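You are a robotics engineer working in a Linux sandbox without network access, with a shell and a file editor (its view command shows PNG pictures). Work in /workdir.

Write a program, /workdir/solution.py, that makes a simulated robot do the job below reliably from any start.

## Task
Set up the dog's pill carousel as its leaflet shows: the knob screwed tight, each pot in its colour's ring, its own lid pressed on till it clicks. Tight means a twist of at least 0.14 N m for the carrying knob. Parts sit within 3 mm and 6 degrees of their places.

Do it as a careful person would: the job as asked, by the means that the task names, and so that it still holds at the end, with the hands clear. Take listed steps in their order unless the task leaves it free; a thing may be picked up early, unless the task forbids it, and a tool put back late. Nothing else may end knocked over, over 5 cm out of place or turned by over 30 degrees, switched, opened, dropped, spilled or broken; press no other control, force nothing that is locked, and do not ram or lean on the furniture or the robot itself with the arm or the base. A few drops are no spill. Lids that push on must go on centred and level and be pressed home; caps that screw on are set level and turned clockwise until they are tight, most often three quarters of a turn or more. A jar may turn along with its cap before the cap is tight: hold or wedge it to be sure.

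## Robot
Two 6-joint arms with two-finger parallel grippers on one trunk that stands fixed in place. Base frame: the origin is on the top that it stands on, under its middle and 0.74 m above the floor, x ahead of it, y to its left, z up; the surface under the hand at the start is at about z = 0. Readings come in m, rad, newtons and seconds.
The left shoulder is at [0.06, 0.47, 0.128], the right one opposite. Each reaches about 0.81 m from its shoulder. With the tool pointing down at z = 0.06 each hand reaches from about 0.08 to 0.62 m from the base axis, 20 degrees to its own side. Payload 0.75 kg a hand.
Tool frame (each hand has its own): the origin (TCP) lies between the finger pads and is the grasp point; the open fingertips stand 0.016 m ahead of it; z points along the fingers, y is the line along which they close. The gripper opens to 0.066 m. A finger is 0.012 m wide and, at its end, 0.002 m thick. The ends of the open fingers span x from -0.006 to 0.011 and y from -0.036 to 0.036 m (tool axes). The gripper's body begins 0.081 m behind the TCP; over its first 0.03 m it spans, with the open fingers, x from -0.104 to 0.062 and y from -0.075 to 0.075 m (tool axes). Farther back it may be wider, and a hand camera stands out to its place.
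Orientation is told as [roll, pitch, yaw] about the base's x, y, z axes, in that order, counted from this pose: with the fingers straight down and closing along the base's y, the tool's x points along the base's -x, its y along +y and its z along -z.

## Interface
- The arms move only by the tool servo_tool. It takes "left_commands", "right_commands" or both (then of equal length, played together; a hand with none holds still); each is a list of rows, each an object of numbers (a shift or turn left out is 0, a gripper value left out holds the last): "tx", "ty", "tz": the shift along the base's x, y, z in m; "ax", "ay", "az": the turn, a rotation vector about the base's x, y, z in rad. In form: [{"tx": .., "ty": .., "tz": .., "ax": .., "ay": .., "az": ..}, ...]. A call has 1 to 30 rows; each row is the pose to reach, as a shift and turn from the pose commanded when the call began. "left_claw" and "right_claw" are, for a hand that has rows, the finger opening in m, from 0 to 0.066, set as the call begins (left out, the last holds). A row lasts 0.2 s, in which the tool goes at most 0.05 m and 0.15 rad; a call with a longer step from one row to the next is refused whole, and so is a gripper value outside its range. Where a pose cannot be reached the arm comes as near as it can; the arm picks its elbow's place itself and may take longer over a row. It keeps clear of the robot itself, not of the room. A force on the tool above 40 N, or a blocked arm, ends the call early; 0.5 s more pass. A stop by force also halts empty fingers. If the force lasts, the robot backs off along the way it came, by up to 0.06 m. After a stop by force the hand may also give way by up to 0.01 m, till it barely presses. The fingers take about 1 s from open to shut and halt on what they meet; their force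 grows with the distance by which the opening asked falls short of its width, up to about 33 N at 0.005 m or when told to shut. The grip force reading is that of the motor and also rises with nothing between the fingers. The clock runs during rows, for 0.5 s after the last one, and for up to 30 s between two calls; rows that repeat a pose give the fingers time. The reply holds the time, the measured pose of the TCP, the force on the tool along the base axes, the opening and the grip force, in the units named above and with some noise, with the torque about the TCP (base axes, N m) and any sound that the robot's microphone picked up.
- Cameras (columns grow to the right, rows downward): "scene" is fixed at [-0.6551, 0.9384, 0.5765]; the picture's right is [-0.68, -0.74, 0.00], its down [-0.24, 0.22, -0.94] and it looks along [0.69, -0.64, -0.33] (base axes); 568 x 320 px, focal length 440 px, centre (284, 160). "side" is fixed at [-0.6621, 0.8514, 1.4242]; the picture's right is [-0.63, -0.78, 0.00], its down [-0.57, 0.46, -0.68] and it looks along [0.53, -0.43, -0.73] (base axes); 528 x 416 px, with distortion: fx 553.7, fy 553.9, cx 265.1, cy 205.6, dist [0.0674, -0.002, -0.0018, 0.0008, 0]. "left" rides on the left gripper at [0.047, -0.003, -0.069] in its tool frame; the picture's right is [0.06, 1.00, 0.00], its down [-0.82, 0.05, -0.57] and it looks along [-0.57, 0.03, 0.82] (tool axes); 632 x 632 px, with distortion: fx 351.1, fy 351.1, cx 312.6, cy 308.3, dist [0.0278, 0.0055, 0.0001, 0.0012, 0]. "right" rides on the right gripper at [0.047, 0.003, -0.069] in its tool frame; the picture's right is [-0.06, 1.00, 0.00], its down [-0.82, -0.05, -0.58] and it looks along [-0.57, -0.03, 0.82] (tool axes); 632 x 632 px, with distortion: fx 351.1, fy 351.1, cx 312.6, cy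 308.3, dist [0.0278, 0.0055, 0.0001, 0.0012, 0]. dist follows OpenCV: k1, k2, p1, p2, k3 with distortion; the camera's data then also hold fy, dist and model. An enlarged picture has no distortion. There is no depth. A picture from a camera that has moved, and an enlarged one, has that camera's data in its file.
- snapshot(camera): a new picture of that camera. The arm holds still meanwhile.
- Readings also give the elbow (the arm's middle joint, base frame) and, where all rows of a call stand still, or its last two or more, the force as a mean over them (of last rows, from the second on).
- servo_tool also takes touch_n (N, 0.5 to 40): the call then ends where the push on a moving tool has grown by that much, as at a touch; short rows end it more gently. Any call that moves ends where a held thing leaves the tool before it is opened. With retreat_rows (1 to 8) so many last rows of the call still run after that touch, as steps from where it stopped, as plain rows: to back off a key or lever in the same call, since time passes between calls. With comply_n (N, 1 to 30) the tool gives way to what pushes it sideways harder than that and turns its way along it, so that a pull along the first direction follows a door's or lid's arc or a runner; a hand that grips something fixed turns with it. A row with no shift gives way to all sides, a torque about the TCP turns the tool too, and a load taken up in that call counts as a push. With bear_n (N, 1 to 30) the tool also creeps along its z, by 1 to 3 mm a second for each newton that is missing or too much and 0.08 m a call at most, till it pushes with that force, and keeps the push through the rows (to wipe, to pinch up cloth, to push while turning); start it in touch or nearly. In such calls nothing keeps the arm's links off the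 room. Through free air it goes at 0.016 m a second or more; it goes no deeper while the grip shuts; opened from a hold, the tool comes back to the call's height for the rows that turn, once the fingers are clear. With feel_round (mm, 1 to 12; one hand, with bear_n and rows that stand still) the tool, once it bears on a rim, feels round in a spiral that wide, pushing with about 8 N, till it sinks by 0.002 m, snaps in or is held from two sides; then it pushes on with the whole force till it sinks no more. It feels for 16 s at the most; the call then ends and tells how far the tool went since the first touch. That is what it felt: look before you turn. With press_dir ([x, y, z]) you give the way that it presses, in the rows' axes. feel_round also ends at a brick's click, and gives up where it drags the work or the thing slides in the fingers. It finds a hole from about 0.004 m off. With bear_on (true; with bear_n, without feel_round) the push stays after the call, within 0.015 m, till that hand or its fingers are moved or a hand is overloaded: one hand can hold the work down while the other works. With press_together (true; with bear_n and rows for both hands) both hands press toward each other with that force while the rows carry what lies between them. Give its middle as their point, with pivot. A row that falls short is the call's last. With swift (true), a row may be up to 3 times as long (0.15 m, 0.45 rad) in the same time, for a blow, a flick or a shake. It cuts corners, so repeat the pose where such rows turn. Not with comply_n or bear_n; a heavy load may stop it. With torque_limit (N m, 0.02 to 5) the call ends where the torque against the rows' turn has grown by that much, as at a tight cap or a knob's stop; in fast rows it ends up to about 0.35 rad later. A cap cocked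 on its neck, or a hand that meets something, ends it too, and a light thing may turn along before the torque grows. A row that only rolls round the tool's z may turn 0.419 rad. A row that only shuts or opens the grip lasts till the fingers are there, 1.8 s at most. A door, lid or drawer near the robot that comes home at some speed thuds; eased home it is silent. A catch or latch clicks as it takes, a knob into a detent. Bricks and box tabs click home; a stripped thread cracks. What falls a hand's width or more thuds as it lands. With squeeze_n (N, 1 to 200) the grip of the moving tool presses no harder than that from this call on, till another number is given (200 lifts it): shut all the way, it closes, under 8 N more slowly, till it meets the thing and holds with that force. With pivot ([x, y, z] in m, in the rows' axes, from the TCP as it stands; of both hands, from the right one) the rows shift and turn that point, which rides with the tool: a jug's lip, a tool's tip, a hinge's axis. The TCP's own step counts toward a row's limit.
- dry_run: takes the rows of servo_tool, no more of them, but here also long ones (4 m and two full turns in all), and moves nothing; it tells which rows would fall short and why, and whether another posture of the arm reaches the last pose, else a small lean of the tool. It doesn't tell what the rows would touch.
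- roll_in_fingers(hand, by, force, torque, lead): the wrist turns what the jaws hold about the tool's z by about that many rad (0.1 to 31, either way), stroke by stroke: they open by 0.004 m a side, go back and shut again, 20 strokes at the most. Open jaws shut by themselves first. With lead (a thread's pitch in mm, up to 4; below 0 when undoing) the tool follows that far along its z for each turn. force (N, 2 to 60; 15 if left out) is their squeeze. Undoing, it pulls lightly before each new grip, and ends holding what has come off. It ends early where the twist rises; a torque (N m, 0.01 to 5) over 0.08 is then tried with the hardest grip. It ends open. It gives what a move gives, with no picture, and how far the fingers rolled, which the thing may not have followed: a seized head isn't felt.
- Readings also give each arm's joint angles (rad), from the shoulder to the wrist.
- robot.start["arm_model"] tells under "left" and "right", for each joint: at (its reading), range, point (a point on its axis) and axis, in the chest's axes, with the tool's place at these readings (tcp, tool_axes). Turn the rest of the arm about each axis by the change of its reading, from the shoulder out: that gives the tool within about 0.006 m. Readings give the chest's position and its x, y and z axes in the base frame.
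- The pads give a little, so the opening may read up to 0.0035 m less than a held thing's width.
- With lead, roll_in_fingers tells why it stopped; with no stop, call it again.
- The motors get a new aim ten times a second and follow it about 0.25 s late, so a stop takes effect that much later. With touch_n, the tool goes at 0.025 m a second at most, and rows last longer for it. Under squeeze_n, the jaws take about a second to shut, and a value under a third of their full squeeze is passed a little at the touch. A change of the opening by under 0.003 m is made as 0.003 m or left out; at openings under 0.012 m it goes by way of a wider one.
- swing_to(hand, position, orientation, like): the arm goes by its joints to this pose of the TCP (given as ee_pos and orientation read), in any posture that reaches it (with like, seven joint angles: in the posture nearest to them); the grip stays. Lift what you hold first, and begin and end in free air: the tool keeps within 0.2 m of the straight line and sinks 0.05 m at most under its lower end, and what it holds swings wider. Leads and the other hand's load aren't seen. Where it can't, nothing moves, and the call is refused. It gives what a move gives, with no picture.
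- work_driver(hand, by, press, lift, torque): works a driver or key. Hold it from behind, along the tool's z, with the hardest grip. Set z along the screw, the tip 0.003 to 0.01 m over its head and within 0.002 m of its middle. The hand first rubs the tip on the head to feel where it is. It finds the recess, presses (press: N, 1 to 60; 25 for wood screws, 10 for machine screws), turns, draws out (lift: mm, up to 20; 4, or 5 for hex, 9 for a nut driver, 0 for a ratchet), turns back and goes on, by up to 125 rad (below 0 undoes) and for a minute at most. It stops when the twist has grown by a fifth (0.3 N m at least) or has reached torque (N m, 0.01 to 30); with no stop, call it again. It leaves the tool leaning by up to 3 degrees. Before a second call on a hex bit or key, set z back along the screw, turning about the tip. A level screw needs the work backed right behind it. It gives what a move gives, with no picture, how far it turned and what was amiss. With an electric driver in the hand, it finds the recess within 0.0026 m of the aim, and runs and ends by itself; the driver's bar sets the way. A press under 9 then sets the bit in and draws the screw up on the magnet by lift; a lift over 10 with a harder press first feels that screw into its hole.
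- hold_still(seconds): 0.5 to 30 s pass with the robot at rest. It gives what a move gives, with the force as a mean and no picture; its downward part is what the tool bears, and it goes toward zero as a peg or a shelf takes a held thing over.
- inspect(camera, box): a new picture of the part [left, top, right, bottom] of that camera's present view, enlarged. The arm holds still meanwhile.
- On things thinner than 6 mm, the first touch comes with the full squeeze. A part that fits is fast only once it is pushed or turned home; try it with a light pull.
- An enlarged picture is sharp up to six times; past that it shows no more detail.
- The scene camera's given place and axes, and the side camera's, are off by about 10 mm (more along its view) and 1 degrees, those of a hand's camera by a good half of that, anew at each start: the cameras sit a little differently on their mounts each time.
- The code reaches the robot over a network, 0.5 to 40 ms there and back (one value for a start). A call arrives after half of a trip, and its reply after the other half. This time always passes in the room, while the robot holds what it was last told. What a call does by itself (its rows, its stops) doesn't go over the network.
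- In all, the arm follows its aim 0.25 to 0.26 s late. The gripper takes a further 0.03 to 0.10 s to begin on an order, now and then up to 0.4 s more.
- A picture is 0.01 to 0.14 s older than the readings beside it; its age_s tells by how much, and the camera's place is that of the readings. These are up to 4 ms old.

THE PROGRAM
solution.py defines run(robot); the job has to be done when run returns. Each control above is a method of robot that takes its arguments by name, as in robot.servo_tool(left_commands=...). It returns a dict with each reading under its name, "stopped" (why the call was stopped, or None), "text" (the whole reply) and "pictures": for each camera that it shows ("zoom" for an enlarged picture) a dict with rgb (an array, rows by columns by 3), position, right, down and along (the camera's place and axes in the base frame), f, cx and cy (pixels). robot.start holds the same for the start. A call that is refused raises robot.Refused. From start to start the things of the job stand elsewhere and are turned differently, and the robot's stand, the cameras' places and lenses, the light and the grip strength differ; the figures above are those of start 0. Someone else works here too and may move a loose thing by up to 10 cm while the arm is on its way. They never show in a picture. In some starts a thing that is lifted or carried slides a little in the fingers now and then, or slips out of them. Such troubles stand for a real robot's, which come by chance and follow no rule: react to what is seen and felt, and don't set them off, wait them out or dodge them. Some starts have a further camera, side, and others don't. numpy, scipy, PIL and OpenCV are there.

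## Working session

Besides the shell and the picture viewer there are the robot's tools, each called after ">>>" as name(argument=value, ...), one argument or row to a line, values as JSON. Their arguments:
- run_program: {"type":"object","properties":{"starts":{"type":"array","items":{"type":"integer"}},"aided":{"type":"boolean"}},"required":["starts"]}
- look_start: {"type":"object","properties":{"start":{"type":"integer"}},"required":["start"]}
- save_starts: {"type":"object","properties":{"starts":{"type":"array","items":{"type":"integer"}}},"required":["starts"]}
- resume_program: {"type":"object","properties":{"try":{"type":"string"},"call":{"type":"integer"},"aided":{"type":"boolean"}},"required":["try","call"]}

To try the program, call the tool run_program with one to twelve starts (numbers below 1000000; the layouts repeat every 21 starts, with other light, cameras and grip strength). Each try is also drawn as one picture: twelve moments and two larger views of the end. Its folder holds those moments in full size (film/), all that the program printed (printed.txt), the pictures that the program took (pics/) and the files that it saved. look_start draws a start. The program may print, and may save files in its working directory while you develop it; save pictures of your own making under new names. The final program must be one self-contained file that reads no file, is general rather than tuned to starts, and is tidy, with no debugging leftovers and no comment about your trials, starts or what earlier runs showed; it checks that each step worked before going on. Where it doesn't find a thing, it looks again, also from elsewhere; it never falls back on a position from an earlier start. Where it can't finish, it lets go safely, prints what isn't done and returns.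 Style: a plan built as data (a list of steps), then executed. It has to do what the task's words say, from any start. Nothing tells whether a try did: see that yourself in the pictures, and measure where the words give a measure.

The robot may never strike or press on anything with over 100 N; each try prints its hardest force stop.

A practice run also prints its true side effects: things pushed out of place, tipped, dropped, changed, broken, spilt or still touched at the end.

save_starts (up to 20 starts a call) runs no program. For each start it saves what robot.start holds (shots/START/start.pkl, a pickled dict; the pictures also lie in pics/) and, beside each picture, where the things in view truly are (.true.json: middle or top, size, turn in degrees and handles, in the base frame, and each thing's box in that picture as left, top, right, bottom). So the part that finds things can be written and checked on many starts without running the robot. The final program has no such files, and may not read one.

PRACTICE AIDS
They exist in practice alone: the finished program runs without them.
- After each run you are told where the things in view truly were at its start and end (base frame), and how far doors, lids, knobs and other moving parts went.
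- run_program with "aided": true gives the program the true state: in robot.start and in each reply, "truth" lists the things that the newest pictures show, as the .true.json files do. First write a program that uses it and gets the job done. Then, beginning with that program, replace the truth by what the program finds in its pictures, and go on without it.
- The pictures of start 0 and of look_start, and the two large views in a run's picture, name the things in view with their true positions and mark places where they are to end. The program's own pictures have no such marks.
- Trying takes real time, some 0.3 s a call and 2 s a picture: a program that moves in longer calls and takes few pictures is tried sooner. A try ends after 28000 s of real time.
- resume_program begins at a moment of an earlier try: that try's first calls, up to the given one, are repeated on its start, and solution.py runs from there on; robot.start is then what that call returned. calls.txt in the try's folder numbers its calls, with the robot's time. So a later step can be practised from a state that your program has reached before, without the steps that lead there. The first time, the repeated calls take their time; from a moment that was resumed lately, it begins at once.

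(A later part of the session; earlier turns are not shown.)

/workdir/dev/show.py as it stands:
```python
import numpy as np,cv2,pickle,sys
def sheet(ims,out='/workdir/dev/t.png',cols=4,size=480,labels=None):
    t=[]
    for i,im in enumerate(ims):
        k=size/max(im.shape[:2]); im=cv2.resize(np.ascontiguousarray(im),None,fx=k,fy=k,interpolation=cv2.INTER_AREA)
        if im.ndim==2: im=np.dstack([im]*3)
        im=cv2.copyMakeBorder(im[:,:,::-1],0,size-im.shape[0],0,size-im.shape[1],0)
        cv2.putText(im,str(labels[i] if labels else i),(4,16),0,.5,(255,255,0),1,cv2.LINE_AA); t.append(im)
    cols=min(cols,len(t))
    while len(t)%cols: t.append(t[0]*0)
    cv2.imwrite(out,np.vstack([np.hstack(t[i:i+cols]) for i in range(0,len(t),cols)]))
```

>>> run_program(
  starts=[162,163,164,165,166,167,168,169,170,171,172,173],
)

```text
start 162: the program ran to its end; ended at 1425 s after 791 calls; force stops 0; side effects: none; picture: runs/051_start162/film.png
truly, at the start (base frame, m): pill carousel base middle [0.341, -0.046, 0.016], turned -90.0 degrees; day pot middle [0.353, 0.119, 0.017], turned -139.0 degrees; day pot middle [0.53, 0.186, 0.017], turned -72.0 degrees; day pot middle [0.249, 0.191, 0.017], turned 157.0 degrees; day pot middle [0.506, 0.077, 0.017], turned -163.0 degrees; day pot middle [0.162, -0.138, 0.017], turned -100.0 degrees; day pot middle [0.442, 0.189, 0.017], turned 19.0 degrees; day pot middle [0.317, 0.234, 0.017], turned -110.0 degrees; day lid middle [0.346, -0.335, 0.006], turned -14.0 degrees; day lid middle [0.326, -0.265, 0.006], turned -80.0 degrees; day lid middle [0.212, -0.433, 0.006], turned -79.0 degrees; day lid middle [0.169, -0.234, 0.006], turned -125.0 degrees; day lid middle [0.515, -0.285,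 0.006], turned 80.0 degrees; day lid middle [0.112, -0.309, 0.006], turned 31.0 degrees; day lid middle [0.473, -0.48, 0.006], turned 135.0 degrees; carrying knob middle [0.415, -0.213, 0.017], turned 148.0 degrees
truly, at the end (base frame, m): pill carousel base middle [0.341, -0.046, 0.016], turned -90.0 degrees; day pot middle [0.402, -0.045, 0.037], turned -94.0 degrees; day pot middle [0.379, -0.093, 0.037], turned -122.0 degrees; day pot middle [0.327, -0.106, 0.037], turned 118.0 degrees; day pot middle [0.285, -0.073, 0.037], turned -132.0 degrees; day pot middle [0.285, -0.02, 0.037], turned 170.0 degrees; day pot middle [0.326, 0.014, 0.037], turned -31.0 degrees; day pot middle [0.378, 0.002, 0.037], turned 151.0 degrees; day lid middle [0.402, -0.045, 0.051], turned 85.0 degrees; day lid middle [0.379, -0.093, 0.051], turned -21.0 degrees; day lid middle [0.327, -0.106, 0.051], turned -48.0 degrees; day lid middle [0.285, -0.073, 0.051], turned 166.0 degrees; day lid middle [0.285, -0.02, 0.051], turned 109.0 degrees; day lid middle [0.326, 0.014, 0.051], turned -139.0 degrees; day lid middle [0.378, 0.002, 0.051], turned -16.0 degrees; carrying knob middle [0.341, -0.046, 0.06], turned -50.0 degrees
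The pill carousel is set up.

start 163: the program ran to its end; ended at 1392 s after 793 calls; force stops 0; side effects: none; picture: runs/051_start163/film.png
truly, at the start (base frame, m): pill carousel base middle [0.378, -0.073, 0.016], turned 102.0 degrees; day pot middle [0.482, 0.184, 0.017], turned 14.0 degrees; day pot middle [0.236, 0.181, 0.017], turned 73.0 degrees; day pot middle [0.302, 0.113, 0.017], turned -39.0 degrees; day pot middle [0.148, 0.1, 0.017], turned 122.0 degrees; day pot middle [0.382, 0.284, 0.017], turned 25.0 degrees; day pot middle [0.246, 0.308, 0.017], turned 152.0 degrees; day pot middle [0.385, 0.162, 0.017], turned 40.0 degrees; day lid middle [0.475, -0.347, 0.006], turned 73.0 degrees; day lid middle [0.338, -0.304, 0.006], turned -17.0 degrees; day lid middle [0.125, -0.106, 0.006], turned 41.0 degrees; day lid middle [0.493, -0.416, 0.006], turned -162.0 degrees; day lid middle [0.125, -0.192, 0.006], turned -65.0 degrees; day lid middle [0.12, -0.297, 0.006], turned 134.0 degrees; day lid middle [0.366, -0.519, 0.006], turned -119.0 degrees; carrying knob middle [0.198, -0.398, 0.016], turned 94.0 degrees
truly, at the end (base frame, m): pill carousel base middle [0.378, -0.073, 0.016], turned 102.0 degrees; day pot middle [0.317, -0.086, 0.037], turned -75.0 degrees; day pot middle [0.33, -0.035, 0.037], turned 86.0 degrees; day pot middle [0.378, -0.013, 0.037], turned -48.0 degrees; day pot middle [0.426, -0.036, 0.037], turned 45.0 degrees; day pot middle [0.437, -0.088, 0.037], turned 38.0 degrees; day pot middle [0.403, -0.129, 0.037], turned 145.0 degrees; day pot middle [0.35, -0.128, 0.037], turned -27.0 degrees; day lid middle [0.317, -0.086, 0.051], turned 5.0 degrees; day lid middle [0.33, -0.035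, 0.051], turned -106.0 degrees; day lid middle [0.378, -0.013, 0.051], turned -147.0 degrees; day lid middle [0.426, -0.036, 0.051], turned 21.0 degrees; day lid middle [0.437, -0.088, 0.051], turned 48.0 degrees; day lid middle [0.403, -0.129, 0.051], turned 16.0 degrees; day lid middle [0.35, -0.128, 0.051], turned -63.0 degrees; carrying knob middle [0.378, -0.073, 0.06], turned 156.0 degrees
The pill carousel is set up.

start 164: the program ran to its end; ended at 1301 s after 753 calls; force stops 0; side effects: none; picture: runs/051_start164/film.png
truly, at the start (base frame, m): pill carousel base middle [0.252, -0.083, 0.016], turned -84.0 degrees; day pot middle [0.121, 0.248, 0.017], turned -142.0 degrees; day pot middle [0.338, 0.167, 0.017], turned 33.0 degrees; day pot middle [0.313, 0.244, 0.017], turned -43.0 degrees; day pot middle [0.32, 0.097, 0.017], turned 43.0 degrees; day pot middle [0.4, 0.076, 0.017], turned 68.0 degrees; day pot middle [0.2, 0.088, 0.017], turned -59.0 degrees; day pot middle [0.195, 0.24, 0.017], turned 59.0 degrees; day lid middle [0.386, -0.365, 0.006], turned -145.0 degrees; day lid middle [0.24, -0.397, 0.006], turned 174.0 degrees; day lid middle [0.007, -0.245, 0.006], turned -133.0 degrees; day lid middle [0.416, -0.534, 0.006], turned 113.0 degrees; day lid middle [0.413, -0.156, 0.006], turned 100.0 degrees; day lid middle [0.304, -0.368, 0.006], turned -175.0 degrees; day lid middle [0.261, -0.515, 0.006], turned -171.0 degrees; carrying knob middle [0.344, -0.276, 0.017], turned 138.0 degrees
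truly, at the end (base frame, m): pill carousel base middle [0.251, -0.084, 0.016], turned -84.0 degrees; day pot middle [0.311, -0.078, 0.037], turned 11.0 degrees; day pot middle [0.293, -0.128, 0.037], turned 148.0 degrees; day pot middle [0.244, -0.144, 0.037], turned 2.0 degrees; day pot middle [0.199, -0.116, 0.037], turned -30.0 degrees; day pot middle [0.194, -0.064, 0.037], turned 103.0 degrees; day pot middle [0.231, -0.026, 0.037], turned -74.0 degrees; day pot middle [0.283, -0.033, 0.037], turned -16.0 degrees; day lid middle [0.311, -0.078, 0.051], turned 1.0 degrees; day lid middle [0.293, -0.128, 0.051], turned -100.0 degrees; day lid middle [0.244, -0.144, 0.051], turned -177.0 degrees; day lid middle [0.199, -0.116, 0.051], turned 129.0 degrees; day lid middle [0.194, -0.064, 0.051], turned 16.0 degrees; day lid middle [0.231, -0.026, 0.051], turned 70.0 degrees; day lid middle [0.283, -0.033, 0.051], turned 54.0 degrees; carrying knob middle [0.251, -0.084, 0.06], turned 113.0 degrees
The pill carousel is set up.

start 165: the program ran to its end; ended at 1472 s after 827 calls; force stops 0; side effects: none; picture: runs/051_start165/film.png
truly, at the start (base frame, m): pill carousel base middle [0.443, -0.054, 0.016], turned 91.0 degrees; day pot middle [0.249, 0.136, 0.017], turned -116.0 degrees; day pot middle [0.2, -0.087, 0.017], turned 15.0 degrees; day pot middle [0.129, 0.019, 0.017], turned 69.0 degrees; day pot middle [0.354, 0.241, 0.017], turned 22.0 degrees; day pot middle [0.493, 0.154, 0.017], turned 161.0 degrees; day pot middle [0.212, 0.23, 0.017], turned 172.0 degrees; day pot middle [0.431, 0.101, 0.017], turned 168.0 degrees; day lid middle [0.146, -0.217, 0.006], turned -166.0 degrees; day lid middle [0.369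, -0.355, 0.006], turned 140.0 degrees; day lid middle [0.451, -0.414, 0.006], turned 90.0 degrees; day lid middle [0.276, -0.033, 0.006], turned -66.0 degrees; day lid middle [0.497, -0.319, 0.006], turned -6.0 degrees; day lid middle [0.269, -0.286, 0.006], turned 83.0 degrees; day lid middle [0.262, -0.415, 0.006], turned -31.0 degrees; carrying knob middle [0.496, -0.235, 0.017], turned 149.0 degrees
truly, at the end (base frame, m): pill carousel base middle [0.424, -0.075, 0.016], turned 90.0 degrees; day pot middle [0.362, -0.075, 0.037], turned 164.0 degrees; day pot middle [0.386, -0.027, 0.037], turned -125.0 degrees; day pot middle [0.437, -0.016, 0.037], turned -133.0 degrees; day pot middle [0.478, -0.049, 0.037], turned 89.0 degrees; day pot middle [0.478, -0.102, 0.037], turned -171.0 degrees; day pot middle [0.437, -0.135, 0.037], turned 152.0 degrees; day pot middle [0.385, -0.123, 0.037], turned 122.0 degrees; day lid middle [0.362, -0.075, 0.051], turned 105.0 degrees; day lid middle [0.386, -0.027, 0.051], turned 41.0 degrees; day lid middle [0.437, -0.016, 0.051], turned -40.0 degrees; day lid middle [0.478, -0.049, 0.051], turned -15.0 degrees; day lid middle [0.478, -0.102, 0.051], turned 137.0 degrees; day lid middle [0.437, -0.135, 0.051], turned 174.0 degrees; day lid middle [0.385, -0.123, 0.051], turned -18.0 degrees; carrying knob middle [0.424, -0.075, 0.06], turned -31.0 degrees
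The pill carousel is set up.

start 166: the program ran to its end; ended at 2122 s after 1003 calls; force stops 0; side effects: none; picture: runs/051_start166/film.png
truly, at the start (base frame, m): pill carousel base middle [0.174, -0.022, 0.016], turned -87.0 degrees; day pot middle [0.332, 0.1, 0.017], turned -124.0 degrees; day pot middle [-0.028, 0.322, 0.017], turned -29.0 degrees; day pot middle [0.24, 0.262, 0.017], turned -165.0 degrees; day pot middle [0.018, 0.121, 0.017], turned -46.0 degrees; day pot middle [-0.026, 0.202, 0.017], turned 6.0 degrees; day pot middle [0.12, 0.245, 0.017], turned 77.0 degrees; day pot middle [0.184, 0.19, 0.017], turned -79.0 degrees; day lid middle [0.222, -0.405, 0.006], turned -125.0 degrees; day lid middle [0.205, -0.241, 0.006], turned -8.0 degrees; day lid middle [0.188, -0.334, 0.006], turned 92.0 degrees; day lid middle [0.089, -0.237, 0.006], turned 134.0 degrees; day lid middle [0.349, -0.038, 0.006], turned -71.0 degrees; day lid middle [0.011, -0.317, 0.006], turned -121.0 degrees; day lid middle [0.305, -0.225, 0.006], turned 6.0 degrees; carrying knob middle [0.371, -0.361, 0.017], turned 52.0 degrees
truly, at the end (base frame, m): pill carousel base middle [0.174, -0.022, 0.016], turned -87.0 degrees; day pot middle [0.235, -0.018, 0.037], turned 147.0 degrees; day pot middle [0.215, -0.067, 0.037], turned -134.0 degrees; day pot middle [0.163, -0.083, 0.037], turned -51.0 degrees; day pot middle [0.12, -0.052, 0.037], turned -72.0 degrees; day pot middle [0.117, 0.001, 0.037], turned 89.0 degrees; day pot middle [0.157, 0.036, 0.037], turned 70.0 degrees; day pot middle [0.208, 0.028, 0.037], turned -146.0 degrees; day lid middle [0.235, -0.018, 0.051], turned -31.0 degrees; day lid middle [0.215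, -0.067, 0.051], turned -4.0 degrees; day lid middle [0.163, -0.083, 0.051], turned -163.0 degrees; day lid middle [0.12, -0.052, 0.051], turned 159.0 degrees; day lid middle [0.117, 0.001, 0.051], turned -118.0 degrees; day lid middle [0.157, 0.036, 0.051], turned 2.0 degrees; day lid middle [0.208, 0.028, 0.051], turned 119.0 degrees; carrying knob middle [0.371, -0.361, 0.017], turned 52.0 degrees
screw the knob tight: the knob is not where it was
screw the knob tight: the knob is not where it was
screw the knob tight: the knob is not where it was
screw the knob tight: the knob is not to be seen
screw the knob tight: the knob is not where it was
screw the knob tight: the knob is not where it was
screw the knob tight: the knob is not to be seen
screw the knob tight: the knob is not to be seen
screw the knob tight: the knob is not to be seen
screw the knob tight: the knob is not to be seen
screw the knob tight: the knob is not to be seen
screw the knob tight: the knob is not to be seen
screw the knob tight: the knob is not to be seen
screw the knob tight: the knob is not to be seen
Not done: screw the knob tight

start 167: the program ran to its end; ended at 1389 s after 785 calls; force stops 0; side effects: none; picture: runs/051_start167/film.png
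truly, at the start (base frame, m): pill carousel base middle [0.43, -0.061, 0.016], turned -78.0 degrees; day pot middle [0.31, 0.183, 0.017], turned -85.0 degrees; day pot middle [0.268, 0.369, 0.017], turned -38.0 degrees; day pot middle [0.184, 0.175, 0.017], turned -36.0 degrees; day pot middle [0.468, 0.217, 0.017], turned 9.0 degrees; day pot middle [0.247, 0.085, 0.017], turned 81.0 degrees; day pot middle [0.401, 0.257, 0.017], turned 119.0 degrees; day pot middle [0.516, 0.122, 0.017], turned -54.0 degrees; day lid middle [0.318, -0.332, 0.006], turned -144.0 degrees; day lid middle [0.382, -0.248, 0.006], turned 80.0 degrees; day lid middle [0.166, -0.315, 0.006], turned 18.0 degrees; day lid middle [0.206, -0.444, 0.006], turned 180.0 degrees; day lid middle [0.246, -0.137, 0.006], turned -3.0 degrees; day lid middle [0.303, -0.251, 0.006], turned -121.0 degrees; day lid middle [0.475, -0.234, 0.006], turned -84.0 degrees; carrying knob middle [0.354, -0.494, 0.017], turned -40.0 degrees
truly, at the end (base frame, m): pill carousel base middle [0.424, -0.067, 0.016], turned -81.0 degrees; day pot middle [0.483, -0.058, 0.037], turned 14.0 degrees; day pot middle [0.469, -0.109, 0.037], turned -51.0 degrees; day pot middle [0.419, -0.128, 0.037], turned -35.0 degrees; day pot middle [0.373, -0.103, 0.037], turned -61.0 degrees; day pot middle [0.365, -0.05, 0.037], turned 1.0 degrees; day pot middle [0.401, -0.011, 0.037], turned 91.0 degrees; day pot middle [0.454, -0.014, 0.037], turned -108.0 degrees; day lid middle [0.483, -0.058, 0.051], turned -3.0 degrees; day lid middle [0.469, -0.109, 0.051], turned 159.0 degrees; day lid middle [0.419, -0.128, 0.051], turned 168.0 degrees; day lid middle [0.373, -0.103, 0.051], turned 178.0 degrees; day lid middle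 [0.365, -0.05, 0.051], turned -53.0 degrees; day lid middle [0.401, -0.011, 0.051], turned 98.0 degrees; day lid middle [0.454, -0.014, 0.051], turned 66.0 degrees; carrying knob middle [0.424, -0.067, 0.06], turned -70.0 degrees
The pill carousel is set up.

start 168: the program ran to its end; ended at 1238 s after 738 calls; force stops 0; side effects: none; picture: runs/051_start168/film.png
truly, at the start (base frame, m): pill carousel base middle [0.252, -0.151, 0.016], turned -93.0 degrees; day pot middle [0.236, 0.285, 0.017], turned 14.0 degrees; day pot middle [0.263, 0.2, 0.017], turned -167.0 degrees; day pot middle [0.032, 0.223, 0.017], turned 60.0 degrees; day pot middle [0.407, -0.103, 0.017], turned -164.0 degrees; day pot middle [0.259, 0.044, 0.017], turned 150.0 degrees; day pot middle [0.438, -0.019, 0.017], turned -23.0 degrees; day pot middle [0.164, 0.183, 0.017], turned 11.0 degrees; day lid middle [0.181, -0.355, 0.006], turned 73.0 degrees; day lid middle [0.427, -0.189, 0.006], turned 170.0 degrees; day lid middle [0.06, -0.212, 0.006], turned -166.0 degrees; day lid middle [0.373, -0.481, 0.006], turned 68.0 degrees; day lid middle [0.34, -0.397, 0.006], turned 53.0 degrees; day lid middle [0.204, -0.512, 0.006], turned -53.0 degrees; day lid middle [0.251, -0.378, 0.006], turned -178.0 degrees; carrying knob middle [0.54, -0.395, 0.017], turned -124.0 degrees
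truly, at the end (base frame, m): pill carousel base middle [0.252, -0.152, 0.016], turned -93.0 degrees; day pot middle [0.313, -0.155, 0.037], turned 60.0 degrees; day pot middle [0.287, -0.202, 0.037], turned -169.0 degrees; day pot middle [0.235, -0.211, 0.037], turned 57.0 degrees; day pot middle [0.195, -0.176, 0.037], turned -168.0 degrees; day pot middle [0.198, -0.123, 0.037], turned 55.0 degrees; day pot middle [0.241, -0.092, 0.037], turned -136.0 degrees; day pot middle [0.292, -0.106, 0.037], turned 157.0 degrees; day lid middle [0.313, -0.155, 0.051], turned -180.0 degrees; day lid middle [0.287, -0.202, 0.051], turned -139.0 degrees; day lid middle [0.235, -0.211, 0.051], turned 151.0 degrees; day lid middle [0.195, -0.176, 0.051], turned 65.0 degrees; day lid middle [0.198, -0.123, 0.051], turned 41.0 degrees; day lid middle [0.241, -0.092, 0.051], turned -137.0 degrees; day lid middle [0.292, -0.106, 0.051], turned -1.0 degrees; carrying knob middle [0.252, -0.152, 0.06], turned -38.0 degrees
The pill carousel is set up.

start 169: the program ran to its end; ended at 1251 s after 727 calls; force stops 0; side effects: none; picture: runs/051_start169/film.png
truly, at the start (base frame, m): pill carousel base middle [0.235, -0.142, 0.016], turned 104.0 degrees; day pot middle [0.392, 0.124, 0.017], turned 34.0 degrees; day pot middle [0.476, -0.13, 0.017], turned -72.0 degrees; day pot middle [0.18, 0.1, 0.017], turned 56.0 degrees; day pot middle [0.257, 0.054, 0.017], turned -180.0 degrees; day pot middle [0.415, -0.263, 0.017], turned 26.0 degrees; day pot middle [0.323, 0.243, 0.017], turned 128.0 degrees; day pot middle [0.308, 0.115, 0.017], turned 123.0 degrees; day lid middle [0.041, -0.32, 0.006], turned 164.0 degrees; day lid middle [0.525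, -0.493, 0.006], turned 19.0 degrees; day lid middle [0.432, -0.504, 0.006], turned -145.0 degrees; day lid middle [0.27, -0.428, 0.006], turned -90.0 degrees; day lid middle [0.488, -0.401, 0.006], turned -132.0 degrees; day lid middle [0.336, -0.345, 0.006], turned -52.0 degrees; day lid middle [0.323, -0.596, 0.006], turned 176.0 degrees; carrying knob middle [0.214, -0.328, 0.017], turned -52.0 degrees
truly, at the end (base frame, m): pill carousel base middle [0.234, -0.143, 0.016], turned 102.0 degrees; day pot middle [0.173, -0.156, 0.037], turned -75.0 degrees; day pot middle [0.186, -0.105, 0.037], turned 110.0 degrees; day pot middle [0.234, -0.082, 0.037], turned 30.0 degrees; day pot middle [0.281, -0.105, 0.037], turned 42.0 degrees; day pot middle [0.293, -0.157, 0.037], turned 159.0 degrees; day pot middle [0.259, -0.198, 0.037], turned 109.0 degrees; day pot middle [0.206, -0.197, 0.037], turned 64.0 degrees; day lid middle [0.173, -0.156, 0.051], turned 46.0 degrees; day lid middle [0.186, -0.105, 0.051], turned -40.0 degrees; day lid middle [0.234, -0.082, 0.051], turned 97.0 degrees; day lid middle [0.281, -0.105, 0.051], turned 92.0 degrees; day lid middle [0.293, -0.157, 0.051], turned 0.0 degrees; day lid middle [0.259, -0.198, 0.051], turned 20.0 degrees; day lid middle [0.206, -0.197, 0.051], turned -111.0 degrees; carrying knob middle [0.234, -0.143, 0.06], turned -178.0 degrees
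The pill carousel is set up.

start 170: the program ran to its end; ended at 1259 s after 741 calls; force stops 0; side effects: none; picture: runs/051_start170/film.png
truly, at the start (base frame, m): pill carousel base middle [0.318, -0.156, 0.016], turned 89.0 degrees; day pot middle [0.401, 0.061, 0.017], turned -178.0 degrees; day pot middle [0.243, 0.018, 0.017], turned 36.0 degrees; day pot middle [0.397, 0.125, 0.017], turned 102.0 degrees; day pot middle [0.332, 0.013, 0.017], turned -122.0 degrees; day pot middle [0.374, -0.326, 0.017], turned -153.0 degrees; day pot middle [0.166, 0.108, 0.017], turned 87.0 degrees; day pot middle [0.074, -0.109, 0.017], turned -78.0 degrees; day lid middle [0.273, -0.422, 0.006], turned 23.0 degrees; day lid middle [0.444, -0.497, 0.006], turned 46.0 degrees; day lid middle [0.493, -0.125, 0.006], turned -162.0 degrees; day lid middle [0.439, -0.394, 0.006], turned -99.0 degrees; day lid middle [0.319, -0.548, 0.006], turned -25.0 degrees; day lid middle [0.051, -0.221, 0.006], turned 114.0 degrees; day lid middle [0.354, -0.393, 0.006], turned -5.0 degrees; carrying knob middle [0.203, -0.437, 0.017], turned -95.0 degrees
truly, at the end (base frame, m): pill carousel base middle [0.318, -0.155, 0.016], turned 88.0 degrees; day pot middle [0.257, -0.154, 0.037], turned 70.0 degrees; day pot middle [0.281, -0.107, 0.037], turned -65.0 degrees; day pot middle [0.333, -0.097, 0.037], turned -66.0 degrees; day pot middle [0.374, -0.131, 0.037], turned -52.0 degrees; day pot middle [0.372, -0.184, 0.037], turned -32.0 degrees; day pot middle [0.329, -0.216, 0.037], turned 79.0 degrees; day pot middle [0.279, -0.202, 0.037], turned -129.0 degrees; day lid middle [0.257, -0.154, 0.051], turned -9.0 degrees; day lid middle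 [0.281, -0.107, 0.051], turned -26.0 degrees; day lid middle [0.333, -0.097, 0.051], turned -3.0 degrees; day lid middle [0.374, -0.131, 0.051], turned 70.0 degrees; day lid middle [0.372, -0.184, 0.051], turned 123.0 degrees; day lid middle [0.329, -0.216, 0.051], turned 102.0 degrees; day lid middle [0.279, -0.202, 0.051], turned 13.0 degrees; carrying knob middle [0.318, -0.155, 0.06], turned -25.0 degrees
The pill carousel is set up.

start 171: the program ran to its end; ended at 1337 s after 765 calls; force stops 0; side effects: none; picture: runs/051_start171/film.png
truly, at the start (base frame, m): pill carousel base middle [0.328, -0.071, 0.016], turned -88.0 degrees; day pot middle [0.125, 0.041, 0.017], turned 62.0 degrees; day pot middle [0.495, 0.204, 0.017], turned 25.0 degrees; day pot middle [0.354, 0.329, 0.017], turned -11.0 degrees; day pot middle [0.398, 0.212, 0.017], turned -47.0 degrees; day pot middle [0.224, 0.247, 0.017], turned 96.0 degrees; day pot middle [0.34, 0.124, 0.017], turned -87.0 degrees; day pot middle [0.423, 0.099, 0.017], turned -19.0 degrees; day lid middle [0.278, -0.304, 0.006], turned -177.0 degrees; day lid middle [0.488, -0.096, 0.006], turned 76.0 degrees; day lid middle [0.484, -0.32, 0.006], turned 155.0 degrees; day lid middle [0.464, -0.428, 0.006], turned 33.0 degrees; day lid middle [0.082, -0.286, 0.006], turned 142.0 degrees; day lid middle [0.136, -0.141, 0.006], turned -112.0 degrees; day lid middle [0.405, -0.283, 0.006], turned -51.0 degrees; carrying knob middle [0.216, -0.526, 0.017], turned 129.0 degrees
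truly, at the end (base frame, m): pill carousel base middle [0.328, -0.071, 0.016], turned -88.0 degrees; day pot middle [0.389, -0.07, 0.037], turned 144.0 degrees; day pot middle [0.368, -0.118, 0.037], turned 6.0 degrees; day pot middle [0.316, -0.132, 0.037], turned -80.0 degrees; day pot middle [0.274, -0.1, 0.037], turned -115.0 degrees; day pot middle [0.273, -0.047, 0.037], turned 126.0 degrees; day pot middle [0.313, -0.012, 0.037], turned -126.0 degrees; day pot middle [0.365, -0.023, 0.037], turned -68.0 degrees; day lid middle [0.389, -0.07, 0.051], turned -56.0 degrees; day lid middle [0.368, -0.118, 0.051], turned -83.0 degrees; day lid middle [0.316, -0.132, 0.051], turned -134.0 degrees; day lid middle [0.274, -0.1, 0.051], turned 24.0 degrees; day lid middle [0.273, -0.047, 0.051], turned 23.0 degrees; day lid middle [0.313, -0.012, 0.051], turned 69.0 degrees; day lid middle [0.365, -0.023, 0.051], turned 131.0 degrees; carrying knob middle [0.328, -0.071, 0.06], turned -173.0 degrees
The pill carousel is set up.

start 172: the program ran to its end; ended at 1378 s after 773 calls; force stops 0; side effects: none; picture: runs/051_start172/film.png
truly, at the start (base frame, m): pill carousel base middle [0.338, -0.072, 0.016], turned 93.0 degrees; day pot middle [0.521, -0.022, 0.017], turned 12.0 degrees; day pot middle [0.515, 0.271, 0.017], turned -101.0 degrees; day pot middle [0.596, 0.155, 0.017], turned 89.0 degrees; day pot middle [0.181, 0.169, 0.017], turned -141.0 degrees; day pot middle [0.157, 0.279, 0.017], turned -1.0 degrees; day pot middle [0.098, 0.002, 0.017], turned -143.0 degrees; day pot middle [0.302, 0.15, 0.017], turned -176.0 degrees; day lid middle [0.524, -0.133, 0.006], turned 51.0 degrees; day lid middle [0.046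, -0.132, 0.006], turned 37.0 degrees; day lid middle [0.434, -0.296, 0.006], turned 141.0 degrees; day lid middle [0.424, -0.402, 0.006], turned 111.0 degrees; day lid middle [0.19, -0.275, 0.006], turned 0.0 degrees; day lid middle [0.278, -0.424, 0.006], turned 18.0 degrees; day lid middle [0.126, -0.083, 0.006], turned -109.0 degrees; carrying knob middle [0.311, -0.283, 0.017], turned 56.0 degrees
truly, at the end (base frame, m): pill carousel base middle [0.336, -0.072, 0.016], turned 92.0 degrees; day pot middle [0.275, -0.074, 0.037], turned -15.0 degrees; day pot middle [0.296, -0.026, 0.037], turned -142.0 degrees; day pot middle [0.347, -0.012, 0.037], turned 32.0 degrees; day pot middle [0.389, -0.044, 0.037], turned -78.0 degrees; day pot middle [0.391, -0.097, 0.037], turned 60.0 degrees; day pot middle [0.351, -0.131, 0.037], turned -60.0 degrees; day pot middle [0.299, -0.121, 0.037], turned 175.0 degrees; day lid middle [0.275, -0.074, 0.051], turned -176.0 degrees; day lid middle [0.296, -0.026, 0.051], turned -111.0 degrees; day lid middle [0.347, -0.012, 0.051], turned -27.0 degrees; day lid middle [0.389, -0.044, 0.051], turned -77.0 degrees; day lid middle [0.391, -0.097, 0.051], turned 72.0 degrees; day lid middle [0.351, -0.131, 0.051], turned 91.0 degrees; day lid middle [0.299, -0.121, 0.051], turned -157.0 degrees; carrying knob middle [0.336, -0.072, 0.06], turned -48.0 degrees
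seat the pink pot: the pink pot has moved
The pill carousel is set up.

start 173: the program ran to its end; ended at 1362 s after 766 calls; force stops 0; side effects: none; picture: runs/051_start173/film.png
truly, at the start (base frame, m): pill carousel base middle [0.334, 0.019, 0.016], turned -90.0 degrees; day pot middle [0.228, 0.303, 0.017], turned -141.0 degrees; day pot middle [0.425, 0.373, 0.017], turned -45.0 degrees; day pot middle [0.428, 0.181, 0.017], turned -51.0 degrees; day pot middle [0.248, 0.206, 0.017], turned -59.0 degrees; day pot middle [0.122, 0.058, 0.017], turned 173.0 degrees; day pot middle [0.488, 0.053, 0.017], turned -137.0 degrees; day pot middle [0.474, 0.264, 0.017], turned 177.0 degrees; day lid middle [0.046, -0.163, 0.006], turned 8.0 degrees; day lid middle [0.54, -0.11, 0.006], turned -22.0 degrees; day lid middle [0.242, -0.156, 0.006], turned 61.0 degrees; day lid middle [0.354, -0.351, 0.006], turned -9.0 degrees; day lid middle [0.354, -0.208, 0.006], turned -27.0 degrees; day lid middle [0.453, -0.152, 0.006], turned -69.0 degrees; day lid middle [0.17, -0.275, 0.006], turned 115.0 degrees; carrying knob middle [0.512, -0.362, 0.017], turned -168.0 degrees
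truly, at the end (base frame, m): pill carousel base middle [0.333, 0.021, 0.016], turned -89.0 degrees; day pot middle [0.394, 0.022, 0.037], turned 66.0 degrees; day pot middle [0.372, -0.026, 0.037], turned -77.0 degrees; day pot middle [0.32, -0.039, 0.037], turned 88.0 degrees; day pot middle [0.278, -0.007, 0.037], turned 0.0 degrees; day pot middle [0.278, 0.047, 0.037], turned -157.0 degrees; day pot middle [0.318, 0.08, 0.037], turned -158.0 degrees; day pot middle [0.371, 0.069, 0.037], turned 96.0 degrees; day lid middle [0.394, 0.022, 0.051], turned -109.0 degrees; day lid middle [0.372, -0.026, 0.051], turned 88.0 degrees; day lid middle [0.32, -0.039, 0.051], turned 50.0 degrees; day lid middle [0.278, -0.007, 0.051], turned -31.0 degrees; day lid middle [0.278, 0.047, 0.051], turned -67.0 degrees; day lid middle [0.318, 0.08, 0.051], turned 0.0 degrees; day lid middle [0.371, 0.069, 0.051], turned 63.0 degrees; carrying knob middle [0.333, 0.021, 0.06], turned -33.0 degrees
The pill carousel is set up.
```

```bash
cd /workdir; ls runs/051_start166/pics | head -90 | tr '\n' ' '; grep -n snapshot runs/051_start166/calls.txt | head -50 | tr '\n' ';'; cat dev/rebuild.py; cat dev/pp.py
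```

```text
000_left.json 000_left.png 000_right.json 000_right.png 000_scene.json 000_scene.png 000_side.json 000_side.png 004_left.json 004_left.png 007_left.json 007_left.png 009_left.json 009_left.png 011_left.json 011_left.png 014_left.json 014_left.png 016_left.json 016_left.png 019_left.json 019_left.png 025_left.json 025_left.png 028_left.json 028_left.png 033_left.json 033_left.png 036_left.json 036_left.png 040_left.json 040_left.png 043_left.json 043_left.png 048_left.json 048_left.png 052_right.json 052_right.png 055_right.json 055_right.png 057_right.json 057_right.png 059_right.json 059_right.png 063_right.json 063_right.png 069_right.json 069_right.png 071_right.json 071_right.png 074_right.json 074_right.png 078_right.json 078_right.png 080_right.json 080_right.png 084_right.json 084_right.png 088_right.json 088_right.png 092_left.json 092_left.png 093_left.json 093_left.png 095_left.json 095_left.png 098_left.json 098_left.png 1000_right.json 1000_right.png 1002_right.json 1002_right.png 1013_right.json 1013_right.png 1015_right.json 1015_right.png 1018_right.json 1018_right.png 1021_right.json 1021_right.png 1023_right.json 1023_right.png 1025_right.json 1025_right.png 1027_right.json 1027_right.png 1037_right.json 1037_right.png 1039_right.json 1039_right.png 4:4 3.8 s snapshot;6:6 8.7 s snapshot;8:8 11.1 s snapshot;10:10 13.3 s snapshot;12:12 15.2 s snapshot;14:14 17.6 s snapshot;16:16 24.4 s snapshot;20:20 38.9 s snapshot;22:22 42.9 s snapshot;25:25 55.4 s snapshot;27:27 60.5 s snapshot;30:30 68.0 s snapshot;32:32 73.2 s snapshot;35:35 85.3 s snapshot;38:38 95.6 s snapshot;40:40 97.4 s snapshot;42:42 99.8 s snapshot;44:44 102.0 s snapshot;47:47 109.5 s snapshot;51:51 124.4 s snapshot;53:53 128.6 s snapshot;55:55 134.8 s snapshot;58:58 143.7 s snapshot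;60:60 150.2 s snapshot;63:63 162.3 s snapshot;66:66 175.7 s snapshot;69:69 183.8 s snapshot;70:70 184.1 s snapshot;72:72 188.1 s snapshot;74:74 194.4 s snapshot;78:78 208.9 s snapshot;80:80 212.0 s snapshot;83:83 222.9 s snapshot;86:86 230.5 s snapshot;88:88 236.2 s snapshot;90:90 238.8 s snapshot;93:93 247.5 s snapshot;95:95 252.2 s snapshot;97:97 254.8 s snapshot;99:99 257.6 s snapshot;101:101 260.1 s snapshot;103:103 263.4 s snapshot;105:105 266.4 s snapshot;108:108 274.0 s snapshot;110:110 276.7 s snapshot;112:112 279.3 s snapshot;114:114 281.9 s snapshot;116:116 284.9 s snapshot;118:118 288.0 s snapshot;122:122 301.4 s snapshot;"""rebuild a rough job state for a run of the final build (no states.pkl): calibrate from its first pictures"""
from core import *
import pp, core
core.log=lambda *a:None
def rebuild(run,side='left'):
    n=startof(run); R=Job(Replay(n%21)); arm=R.arms[side=='right']
    P=pp.pics(run)[1]; sightings=[]
    for c,t,f in [p for p in P if side in p[2]][:12]:
        arm.robot.pic=loadpic(f); v=arm.look(); fit=R.spot_base(v)
        if fit:
            sightings.append(sighting(v,fit)); s=solve_errors(arm,sightings); arm.errors=s.errors; R.bench.move_base(s.base)
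    arm.calibrated=True
    def view(call):
        arm.robot.pic=loadpic(next(f for c,t,f in P if c==call)); return arm.look()
    return R,arm,view,P
"""pp.py RUN t0 t1 [film files]: sheet of the program's pictures between two robot times"""
import sys,glob,cv2
from show import sheet
def pics(name):
    run=glob.glob(f'/workdir/runs/{name}')[0]
    fs=sorted((int(f.split('/')[-1].split('_')[0]),f) for f in glob.glob(run+'/pics/*.png')); fs=[f for n,f in fs if n>0]
    calls=[l.split() for l in open(run+'/calls.txt') if 'snapshot' in l]
    calls=calls[len(calls)-len(fs):]
    return run,[(int(c[0]),float(c[1]),f) for c,f in zip(calls,fs)]
if __name__=='__main__':
    run,P=pics(sys.argv[1]); lo,hi=float(sys.argv[2]),float(sys.argv[3])
    P=[p for p in P if lo<=p[1]<=hi]
    extra=[f'{run}/film/{x}' for x in sys.argv[4:]]
    ims=[cv2.imread(f)[:,:,::-1] for f in [p[2] for p in P]+extra]
    sheet(ims,cols=3 if len(ims)<7 else 4,size=520 if len(ims)<7 else 400,labels=[f'{p[0]} {p[1]}s {p[2].split("/")[-1]}' for p in P]+sys.argv[4:])
```

```bash
cd /workdir; cat src/p2_vision.py
```

```text
# ------------------------------------------------------------------------------ seeing

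Fit = namedtuple("Fit", "pose information support count")


class View:
    """A hand camera's picture, sorted by colour, with the pose from which it was taken."""

    def __init__(self, picture):
        self.focal = np.array([picture["f"], picture.get("fy", picture["f"])], float)
        self.centre = np.array([picture["cx"], picture["cy"]], float)
        self.distortion = np.array(picture.get("dist", np.zeros(5)), float)
        self.image = cv2.GaussianBlur(picture["rgb"].astype(np.float32) / 255, (0, 0), 0.7)
        self.pose = camera_pose(picture)
        self.fingers = self.explained = np.zeros(self.image.shape[:2], np.uint8)
        hue, saturation, value = cv2.split(cv2.cvtColor(self.image, cv2.COLOR_RGB2HSV))
        masks = {colour: tint(colour, hue, saturation, value) > LOOKS[colour][2] for colour in COLOURS}
        masks["table"] = (hue > 12) & (hue < 38) & (saturation > 0.3) & ~masks["orange"]
        masks["white"] = (saturation < 0.25) & (value > 0.3)
        masks["grey"] = (saturation < 0.3) & (value > 0.06)
        self.value = value
        self.masks = {name: mask.astype(np.uint8) for name, mask in masks.items()}

    def distort(self, local):
        """Pixels of points that are given in the camera's own frame."""
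        depth = np.maximum(local[..., 2], 1e-3)
        x, y = np.clip(local[..., 0] / depth, -9, 9), np.clip(local[..., 1] / depth, -9, 9)
        k1, k2, p1, p2, k3 = self.distortion
        r2 = np.minimum(x * x + y * y, 3)
        gain = 1 + r2 * (k1 + r2 * (k2 + r2 * k3))
        bent = np.stack([x * gain + 2 * p1 * x * y + p2 * (r2 + 2 * x * x),
                         y * gain + p1 * (r2 + 2 * y * y) + 2 * p2 * x * y], -1)
        return bent * self.focal + self.centre

    def local(self, points):
        return (points - self.pose[:3, 3]) @ self.pose[:3, :3]

    def pixels(self, points):
        return self.distort(self.local(points))

    def on_plane(self, pixels, height):
        """Where the rays through the pixels meet the level plane at that height."""
        matrix = np.array([[self.focal[0], 0, self.centre[0]], [0, self.focal[1], self.centre[1]], [0, 0, 1]])
        flat = cv2.undistortPoints(np.reshape(pixels, (-1, 1, 2)).astype(float), matrix, self.distortion)[:, 0]
        rays = np.c_[flat, np.ones(len(flat))] @ self.pose[:3, :3].T
        return self.pose[:3, 3] + rays * ((height - self.pose[2, 3]) / np.minimum(rays[:, 2:], -1e-3))

    @staticmethod
    def sample(image, pixels, outside=0):
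        pixels = np.asarray(pixels, np.float32)
        flat = pixels if pixels.ndim == 3 else pixels[None]
        smooth = cv2.INTER_NEAREST if image.dtype == np.uint8 else cv2.INTER_LINEAR
        values = cv2.remap(image, flat, None, smooth, borderMode=cv2.BORDER_CONSTANT, borderValue=(outside,) * 3)
        return values if pixels.ndim == 3 else values[0]

    def shows(self, points):
        """Which points are within the picture and not behind a finger."""
        return self.sample(self.fingers, self.pixels(points), outside=1) == 0

    def shadow(self, clouds, margin=0):
        """A mask of the convex hulls of these clouds of points."""
        mask = np.zeros(self.image.shape[:2], np.uint8)
        for cloud in clouds:
            local = self.local(cloud)
            local = local[local[:, 2] > 0.004]
            if len(local) > 2:
                cv2.fillConvexPoly(mask, cv2.convexHull(self.distort(local).round().astype(np.int32)), 1)
        return cv2.dilate(mask, round_kernel(margin)) if margin else mask

    def silhouette(self, solids, margin=0):
        return self.shadow([placed(s.pose, rim_points(s.profile, 32)) for s in solids], margin)

    def outline(self, solid):
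        """Points along a solid's outline, with their outward normals in the picture."""
        points = placed(solid.pose, rim_points(solid.profile, 120))
        local = self.local(points)
        ahead = local[:, 2] > 0.01
        if ahead.sum() < 30:
            return np.zeros((0, 3)), np.zeros((0, 2))
        points, flat = points[ahead], local[ahead, :2] / local[ahead, 2:] * self.focal
        hull = cv2.convexHull(flat.astype(np.float32), returnPoints=False)[:, 0]
        hull = np.r_[hull, hull[0]]
        length = np.r_[0, np.cumsum(norm(np.diff(flat[hull], axis=0), axis=1))]
        count = int(np.clip(length[-1] / 3, 24, 600))
        along = (np.arange(count) + 0.5) * length[-1] / count
        k = np.searchsorted(length, along) - 1
        share = ((along - length[k]) / (length[k + 1] - length[k]))[:, None]
        first, second = points[hull[k]], points[hull[k + 1]]
        tangent = self.pixels(second) - self.pixels(first)
        normal = np.c_[tangent[:, 1], -tangent[:, 0]] / np.maximum(norm(tangent, axis=1), 1e-9)[:, None]
        return first * (1 - share) + second * share, normal

    def edges(self, pixels, normals, colour, reach):
        """Along each normal, the nearest edge that has this colour on its inner side only."""
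        paces = np.arange(-reach - 4, reach + 4.01, 0.5)
        lines = pixels[:, None] + normals[:, None] * paces[None, :, None]
        shade = self.sample(self.image, lines)
        slope = np.pad(norm(shade[:, 2:] - shade[:, :-2], axis=2), ((0, 0), (1, 1)))
        hidden = self.sample(self.fingers, lines, outside=1)
        i = np.arange(8, len(paces) - 8)
        good = slope[:, i] >= np.maximum.reduce([slope[:, i + k] for k in range(-4, 5)])
        good &= (slope[:, i] > 0.025) & (hidden[:, i - 4] + hidden[:, i + 6] == 0)
        if colour in COLOURS:
            strength = tint(colour, *cv2.split(cv2.cvtColor(shade, cv2.COLOR_RGB2HSV)))
            inner = np.maximum(strength[:, i - 3], strength[:, i - 5])
            outer = np.minimum(strength[:, i + 4], strength[:, i + 7])
            least = LOOKS[colour][2]
            good &= (inner > np.maximum(0.6 * least, outer + 0.08)) & ((outer < least) | (reach < 4))
        else:
            inner = self.sample(self.masks[colour], lines)
            outer = self.sample(self.masks["table"], lines) if colour == "white" else 1 - inner
            differs = outer[:, i + 4] + outer[:, i + 6] == 2
            if colour == "grey":
                differs |= shade[:, i + 4, 1] > 1.3 * shade[:, i - 4, 1]
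            good &= (inner[:, i - 3] + inner[:, i - 5] > 0) & differs
        rows = np.arange(len(pixels))
        best = np.where(good, np.abs(paces[i]), np.inf).argmin(1)
        before, peak, after = (slope[rows, i[best] + k] for k in (-1, 0, 1))
        offset = paces[i[best]] + 0.25 * (before - after) / np.minimum(before - 2 * peak + after, -1e-9)
        return pixels + normals * offset[:, None], good[rows, best]

    def match(self, solids, others, reach):
        """Pair the visible outline points of the solids with edges.

        Returns the points, their normals, the edges, how many pixels off they may be, each one's share
        in the verdict (a long outline does not outvote the short ones), and how many points were visible.
        """
        pairs = [(np.zeros((0, 3)), np.zeros((0, 2)), np.zeros((0, 2)), np.zeros(0), np.zeros(0))]
        count, votes = 0, 1e-9
        for solid in solids:
            points, normals = self.outline(solid)
            if not len(points):
                continue
            pixels = self.pixels(points)
            seen = self.sample(self.fingers, pixels + 3 * normals, outside=1) == 0
            behind = points + (points - self.pose[:3, 3]) * 2
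            for other in solids + others:
                if other is not solid and other.profile != DISC:
                    alike = other.colour == solid.colour
                    seen &= ~hides(other, self.pose[:3, 3], behind if alike else points)
            if seen.any():
                rough = 0.0007 if solid.profile == FLUTED_HEAD else 0.00025
                leeway = max(1, rough * self.focal[0] / norm(points.mean(0) - self.pose[:3, 3]))
                edge, found = self.edges(pixels[seen], normals[seen], solid.colour, round(reach + leeway - 1))
                vote = min(1, 50 / seen.sum())
                pairs.append((points[seen][found], normals[seen][found], edge[found],
                              np.full(found.sum(), leeway), np.full(found.sum(), vote)))
                count, votes = count + seen.sum(), votes + vote * seen.sum()
        points, normals, edges, leeway, shares = (np.concatenate(column) for column in zip(*pairs))
        return points, normals, edges, leeway, shares / votes, count

    def fit(self, solids, guess, doubt, search, others=()):
        """Move a body (solids in its own frame) from the guess until its outline lies on the picture's edges.

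        doubt holds the guess's standard deviations along and about the body's axes, search is how far
        away (m) edges are first looked for, and others are known solids that may hide the body.
        """
        where, weight = guess, np.asarray(doubt, float) ** -2
        first = np.clip(search * self.focal[0] / norm(self.local(guess[:3, 3])), 2, 60)
        reaches = [first] + [r for r in (40, 27, 18, 12, 8, 5, 3) if r <= first] + [2, 2]
        for reach in reaches:
            points, normals, edges, leeway, shares, count = self.match(shifted(where, solids), list(others), reach)
            if len(points) < 6:
                return Fit(guess, np.zeros((6, 6)), 0.0, count)
            points, scale = placed(inv(where), points), np.maximum(leeway / 2, reach / 4)
            for _ in range(5):
                local = self.local(placed(where, points))
                miss = ((self.distort(local) - edges) * normals).sum(1)
                pull = normals * self.focal
                pull = np.c_[pull, -(pull * local[:, :2]).sum(1) / local[:, 2]] / local[:, 2:]
                pull = pull @ self.pose[:3, :3].T @ where[:3, :3]
                jacobian = np.c_[pull, np.cross(points, pull)]
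                weighted = jacobian.T / (4 * (scale ** 2 + miss ** 2))
                information = weighted @ jacobian
                slope = weighted @ miss + weight * untwist(inv(guess) @ where)
                where = where @ twist(-np.linalg.solve(information + np.diag(weight), slope))
        return Fit(where, information, shares[np.abs(miss) < leeway].sum(), count)

    def brightness(self, face, radius, others):
        """Brightness at the visible points of a circle on a face."""
        points = placed(face, rim_points([(0, radius)], 36))
        hidden = [hides(other, self.pose[:3, 3], points) for other in others]
        return self.sample(self.value, self.pixels(points))[~np.any([~self.shows(points), *hidden], 0)]

    def strokes(self, face):
        """The contrast of thin lines, such as letters, in the middle of a face; a shadow's edge has none."""
        grid = np.stack(np.meshgrid(*[np.linspace(-0.009, 0.009, 19)] * 2, [0.0]), -1)[:, :, 0]
        grey = self.sample(self.image, self.pixels(placed(face, grid))).mean(2)
        filled, cleared = (cv2.morphologyEx(grey, way, np.ones((5, 5))) for way in (cv2.MORPH_CLOSE, cv2.MORPH_OPEN))
        return (filled - cleared).mean()

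    def blobs(self, colour, ignore):
        """Filled outlines of the patches of a colour, leaving out what lies in the mask."""
        mask = cv2.morphologyEx(self.masks[colour] & (1 - (ignore | self.fingers)), cv2.MORPH_CLOSE, round_kernel(2))
        mask = cv2.morphologyEx(mask, cv2.MORPH_OPEN, round_kernel(1))
        for contour in cv2.findContours(mask, cv2.RETR_EXTERNAL, cv2.CHAIN_APPROX_SIMPLE)[0]:
            hull = cv2.convexHull(contour)
            if cv2.contourArea(contour) > 100:
                yield cv2.drawContours(np.zeros_like(mask), [contour], 0, 1, -1)
            if 100 < cv2.contourArea(contour) < 0.8 * cv2.contourArea(hull):
                yield cv2.drawContours(np.zeros_like(mask), [hull], 0, 1, -1)

    def amid_table(self, blob):
        """Whether table shows round a patch, as it does not round the leaflet's drawings."""
        around = (cv2.dilate(blob, round_kernel(9)) > cv2.dilate(blob, round_kernel(3))) & (self.fingers == 0)
        return self.masks["table"][around].sum() >= 0.3 * around.sum()

    def search_knob(self, floor, ignore):
        """The poses on a floor at which a lying knob best matches dark grey that has something else on both sides."""
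        cell, half = 0.003, 18
        xs, ys = (self.pose[axis, 3] + np.arange(-0.4, 0.4, cell) for axis in (0, 1))
        spots = np.stack(np.meshgrid(xs, ys, [floor + RADIUS["knob"]]), -1)[:, :, 0]
        dark = self.sample((self.masks["grey"] > (ignore | self.fingers)) * (1 - self.value), self.pixels(spots))
        cells = np.stack(np.meshgrid(*[np.arange(-half, half + 1) * cell] * 2), -1)
        heights, radii = np.vstack(SHAPES["knob"]).T
        yaws, scores = YAWS[:len(YAWS) // 2], []
        for yaw in yaws:
            along, across = np.moveaxis(cells @ about(2, yaw)[:2, :2], -1, 0)
            beyond = np.abs(across) - np.interp(np.abs(along) + HEIGHT["knob"] / 2, heights, radii, right=np.nan)
            zones = [beyond < 0] + [(np.abs(beyond - 0.008) < 0.004) & (side * across > 0) for side in (1, -1)]
            inside, *flanks = (cv2.filter2D(dark, -1, zone / zone.sum()) for zone in zones)
            scores.append(inside - np.maximum(*flanks))
        best, way = np.max(scores, 0), np.argmax(scores, 0)
        for _ in range(3):
            _, score, _, (j, i) = cv2.minMaxLoc(best)
            if score > 0.2:
                yield from (raised(lying("knob", spots[i, j], yaws[way[i, j]] + flip), floor) for flip in (0, np.pi))
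            cv2.circle(best, (j, i), half, 0, -1)

    def search_base(self):
        """The level pose at which the pattern of seven coloured rings best matches the picture."""
        cell, pad = 0.004, 16
        xs, ys = np.arange(-0.1, 0.7, cell), np.arange(-0.5, 0.5, cell)
        pixels = self.pixels(np.stack(np.meshgrid(xs, ys, [(BASE_TOP + RING_TOP) / 2]), -1)[:, :, 0])
        spot, disc = (round_kernel(round(r / cell)).astype(np.float32) for r in (0.024, BASE_RADIUS))
        band = round_kernel(round(0.14 / cell)).astype(np.float32) - np.pad(disc, round(0.14 / cell) - len(disc) // 2)

        def share(name, kernel):
            return cv2.filter2D(self.sample(self.masks[name], pixels).astype(np.float32), -1, kernel / kernel.sum())

        maps = {colour: np.pad(np.minimum(share(colour, spot), 0.45), pad) for colour in COLOURS}
        on_table = np.minimum(share("table", band) / 0.3, 1) * (share("table", disc) < 0.25)
        best = (-1, None)
        for yaw in np.arange(0, 2 * np.pi, 0.07):
            score = 0
            for colour, found in maps.items():
                j, i = pad + np.round(about(2, yaw) @ ring_pose(colour)[:3, 3] / cell).astype(int)[:2]
                score = score + found[i:i + len(ys), j:j + len(xs)]
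            score = score * on_table
            i, j = np.unravel_index(score.argmax(), score.shape)
            if score[i, j] > best[0]:
                best = (score[i, j], pose([xs[j], ys[i], 0], about(2, yaw)))
        return best[1] if best[0] > 0.8 else None


def tint(colour, hue, saturation, value):
    """How strongly pixels show a colour, allowing for the way in which overexposure shifts and bleaches it."""
    glare = np.clip((value - 0.92) / 0.06, 0, 1)
    low, high = (usual + glare * (bright - usual) for usual, bright in zip(*LOOKS[colour][:2]))
    return (saturation + glare * np.minimum(saturation, 0.15)) * ((hue - low) % 360 < high - low) * (value > 0.06)


def round_kernel(radius):
    return cv2.getStructuringElement(cv2.MORPH_ELLIPSE, (2 * radius + 1, 2 * radius + 1))


def camera_pose(picture):
    axes = np.c_[picture["right"], picture["down"], picture["along"]]
    return pose(picture["position"], Rotation.from_matrix(axes).as_matrix())
```

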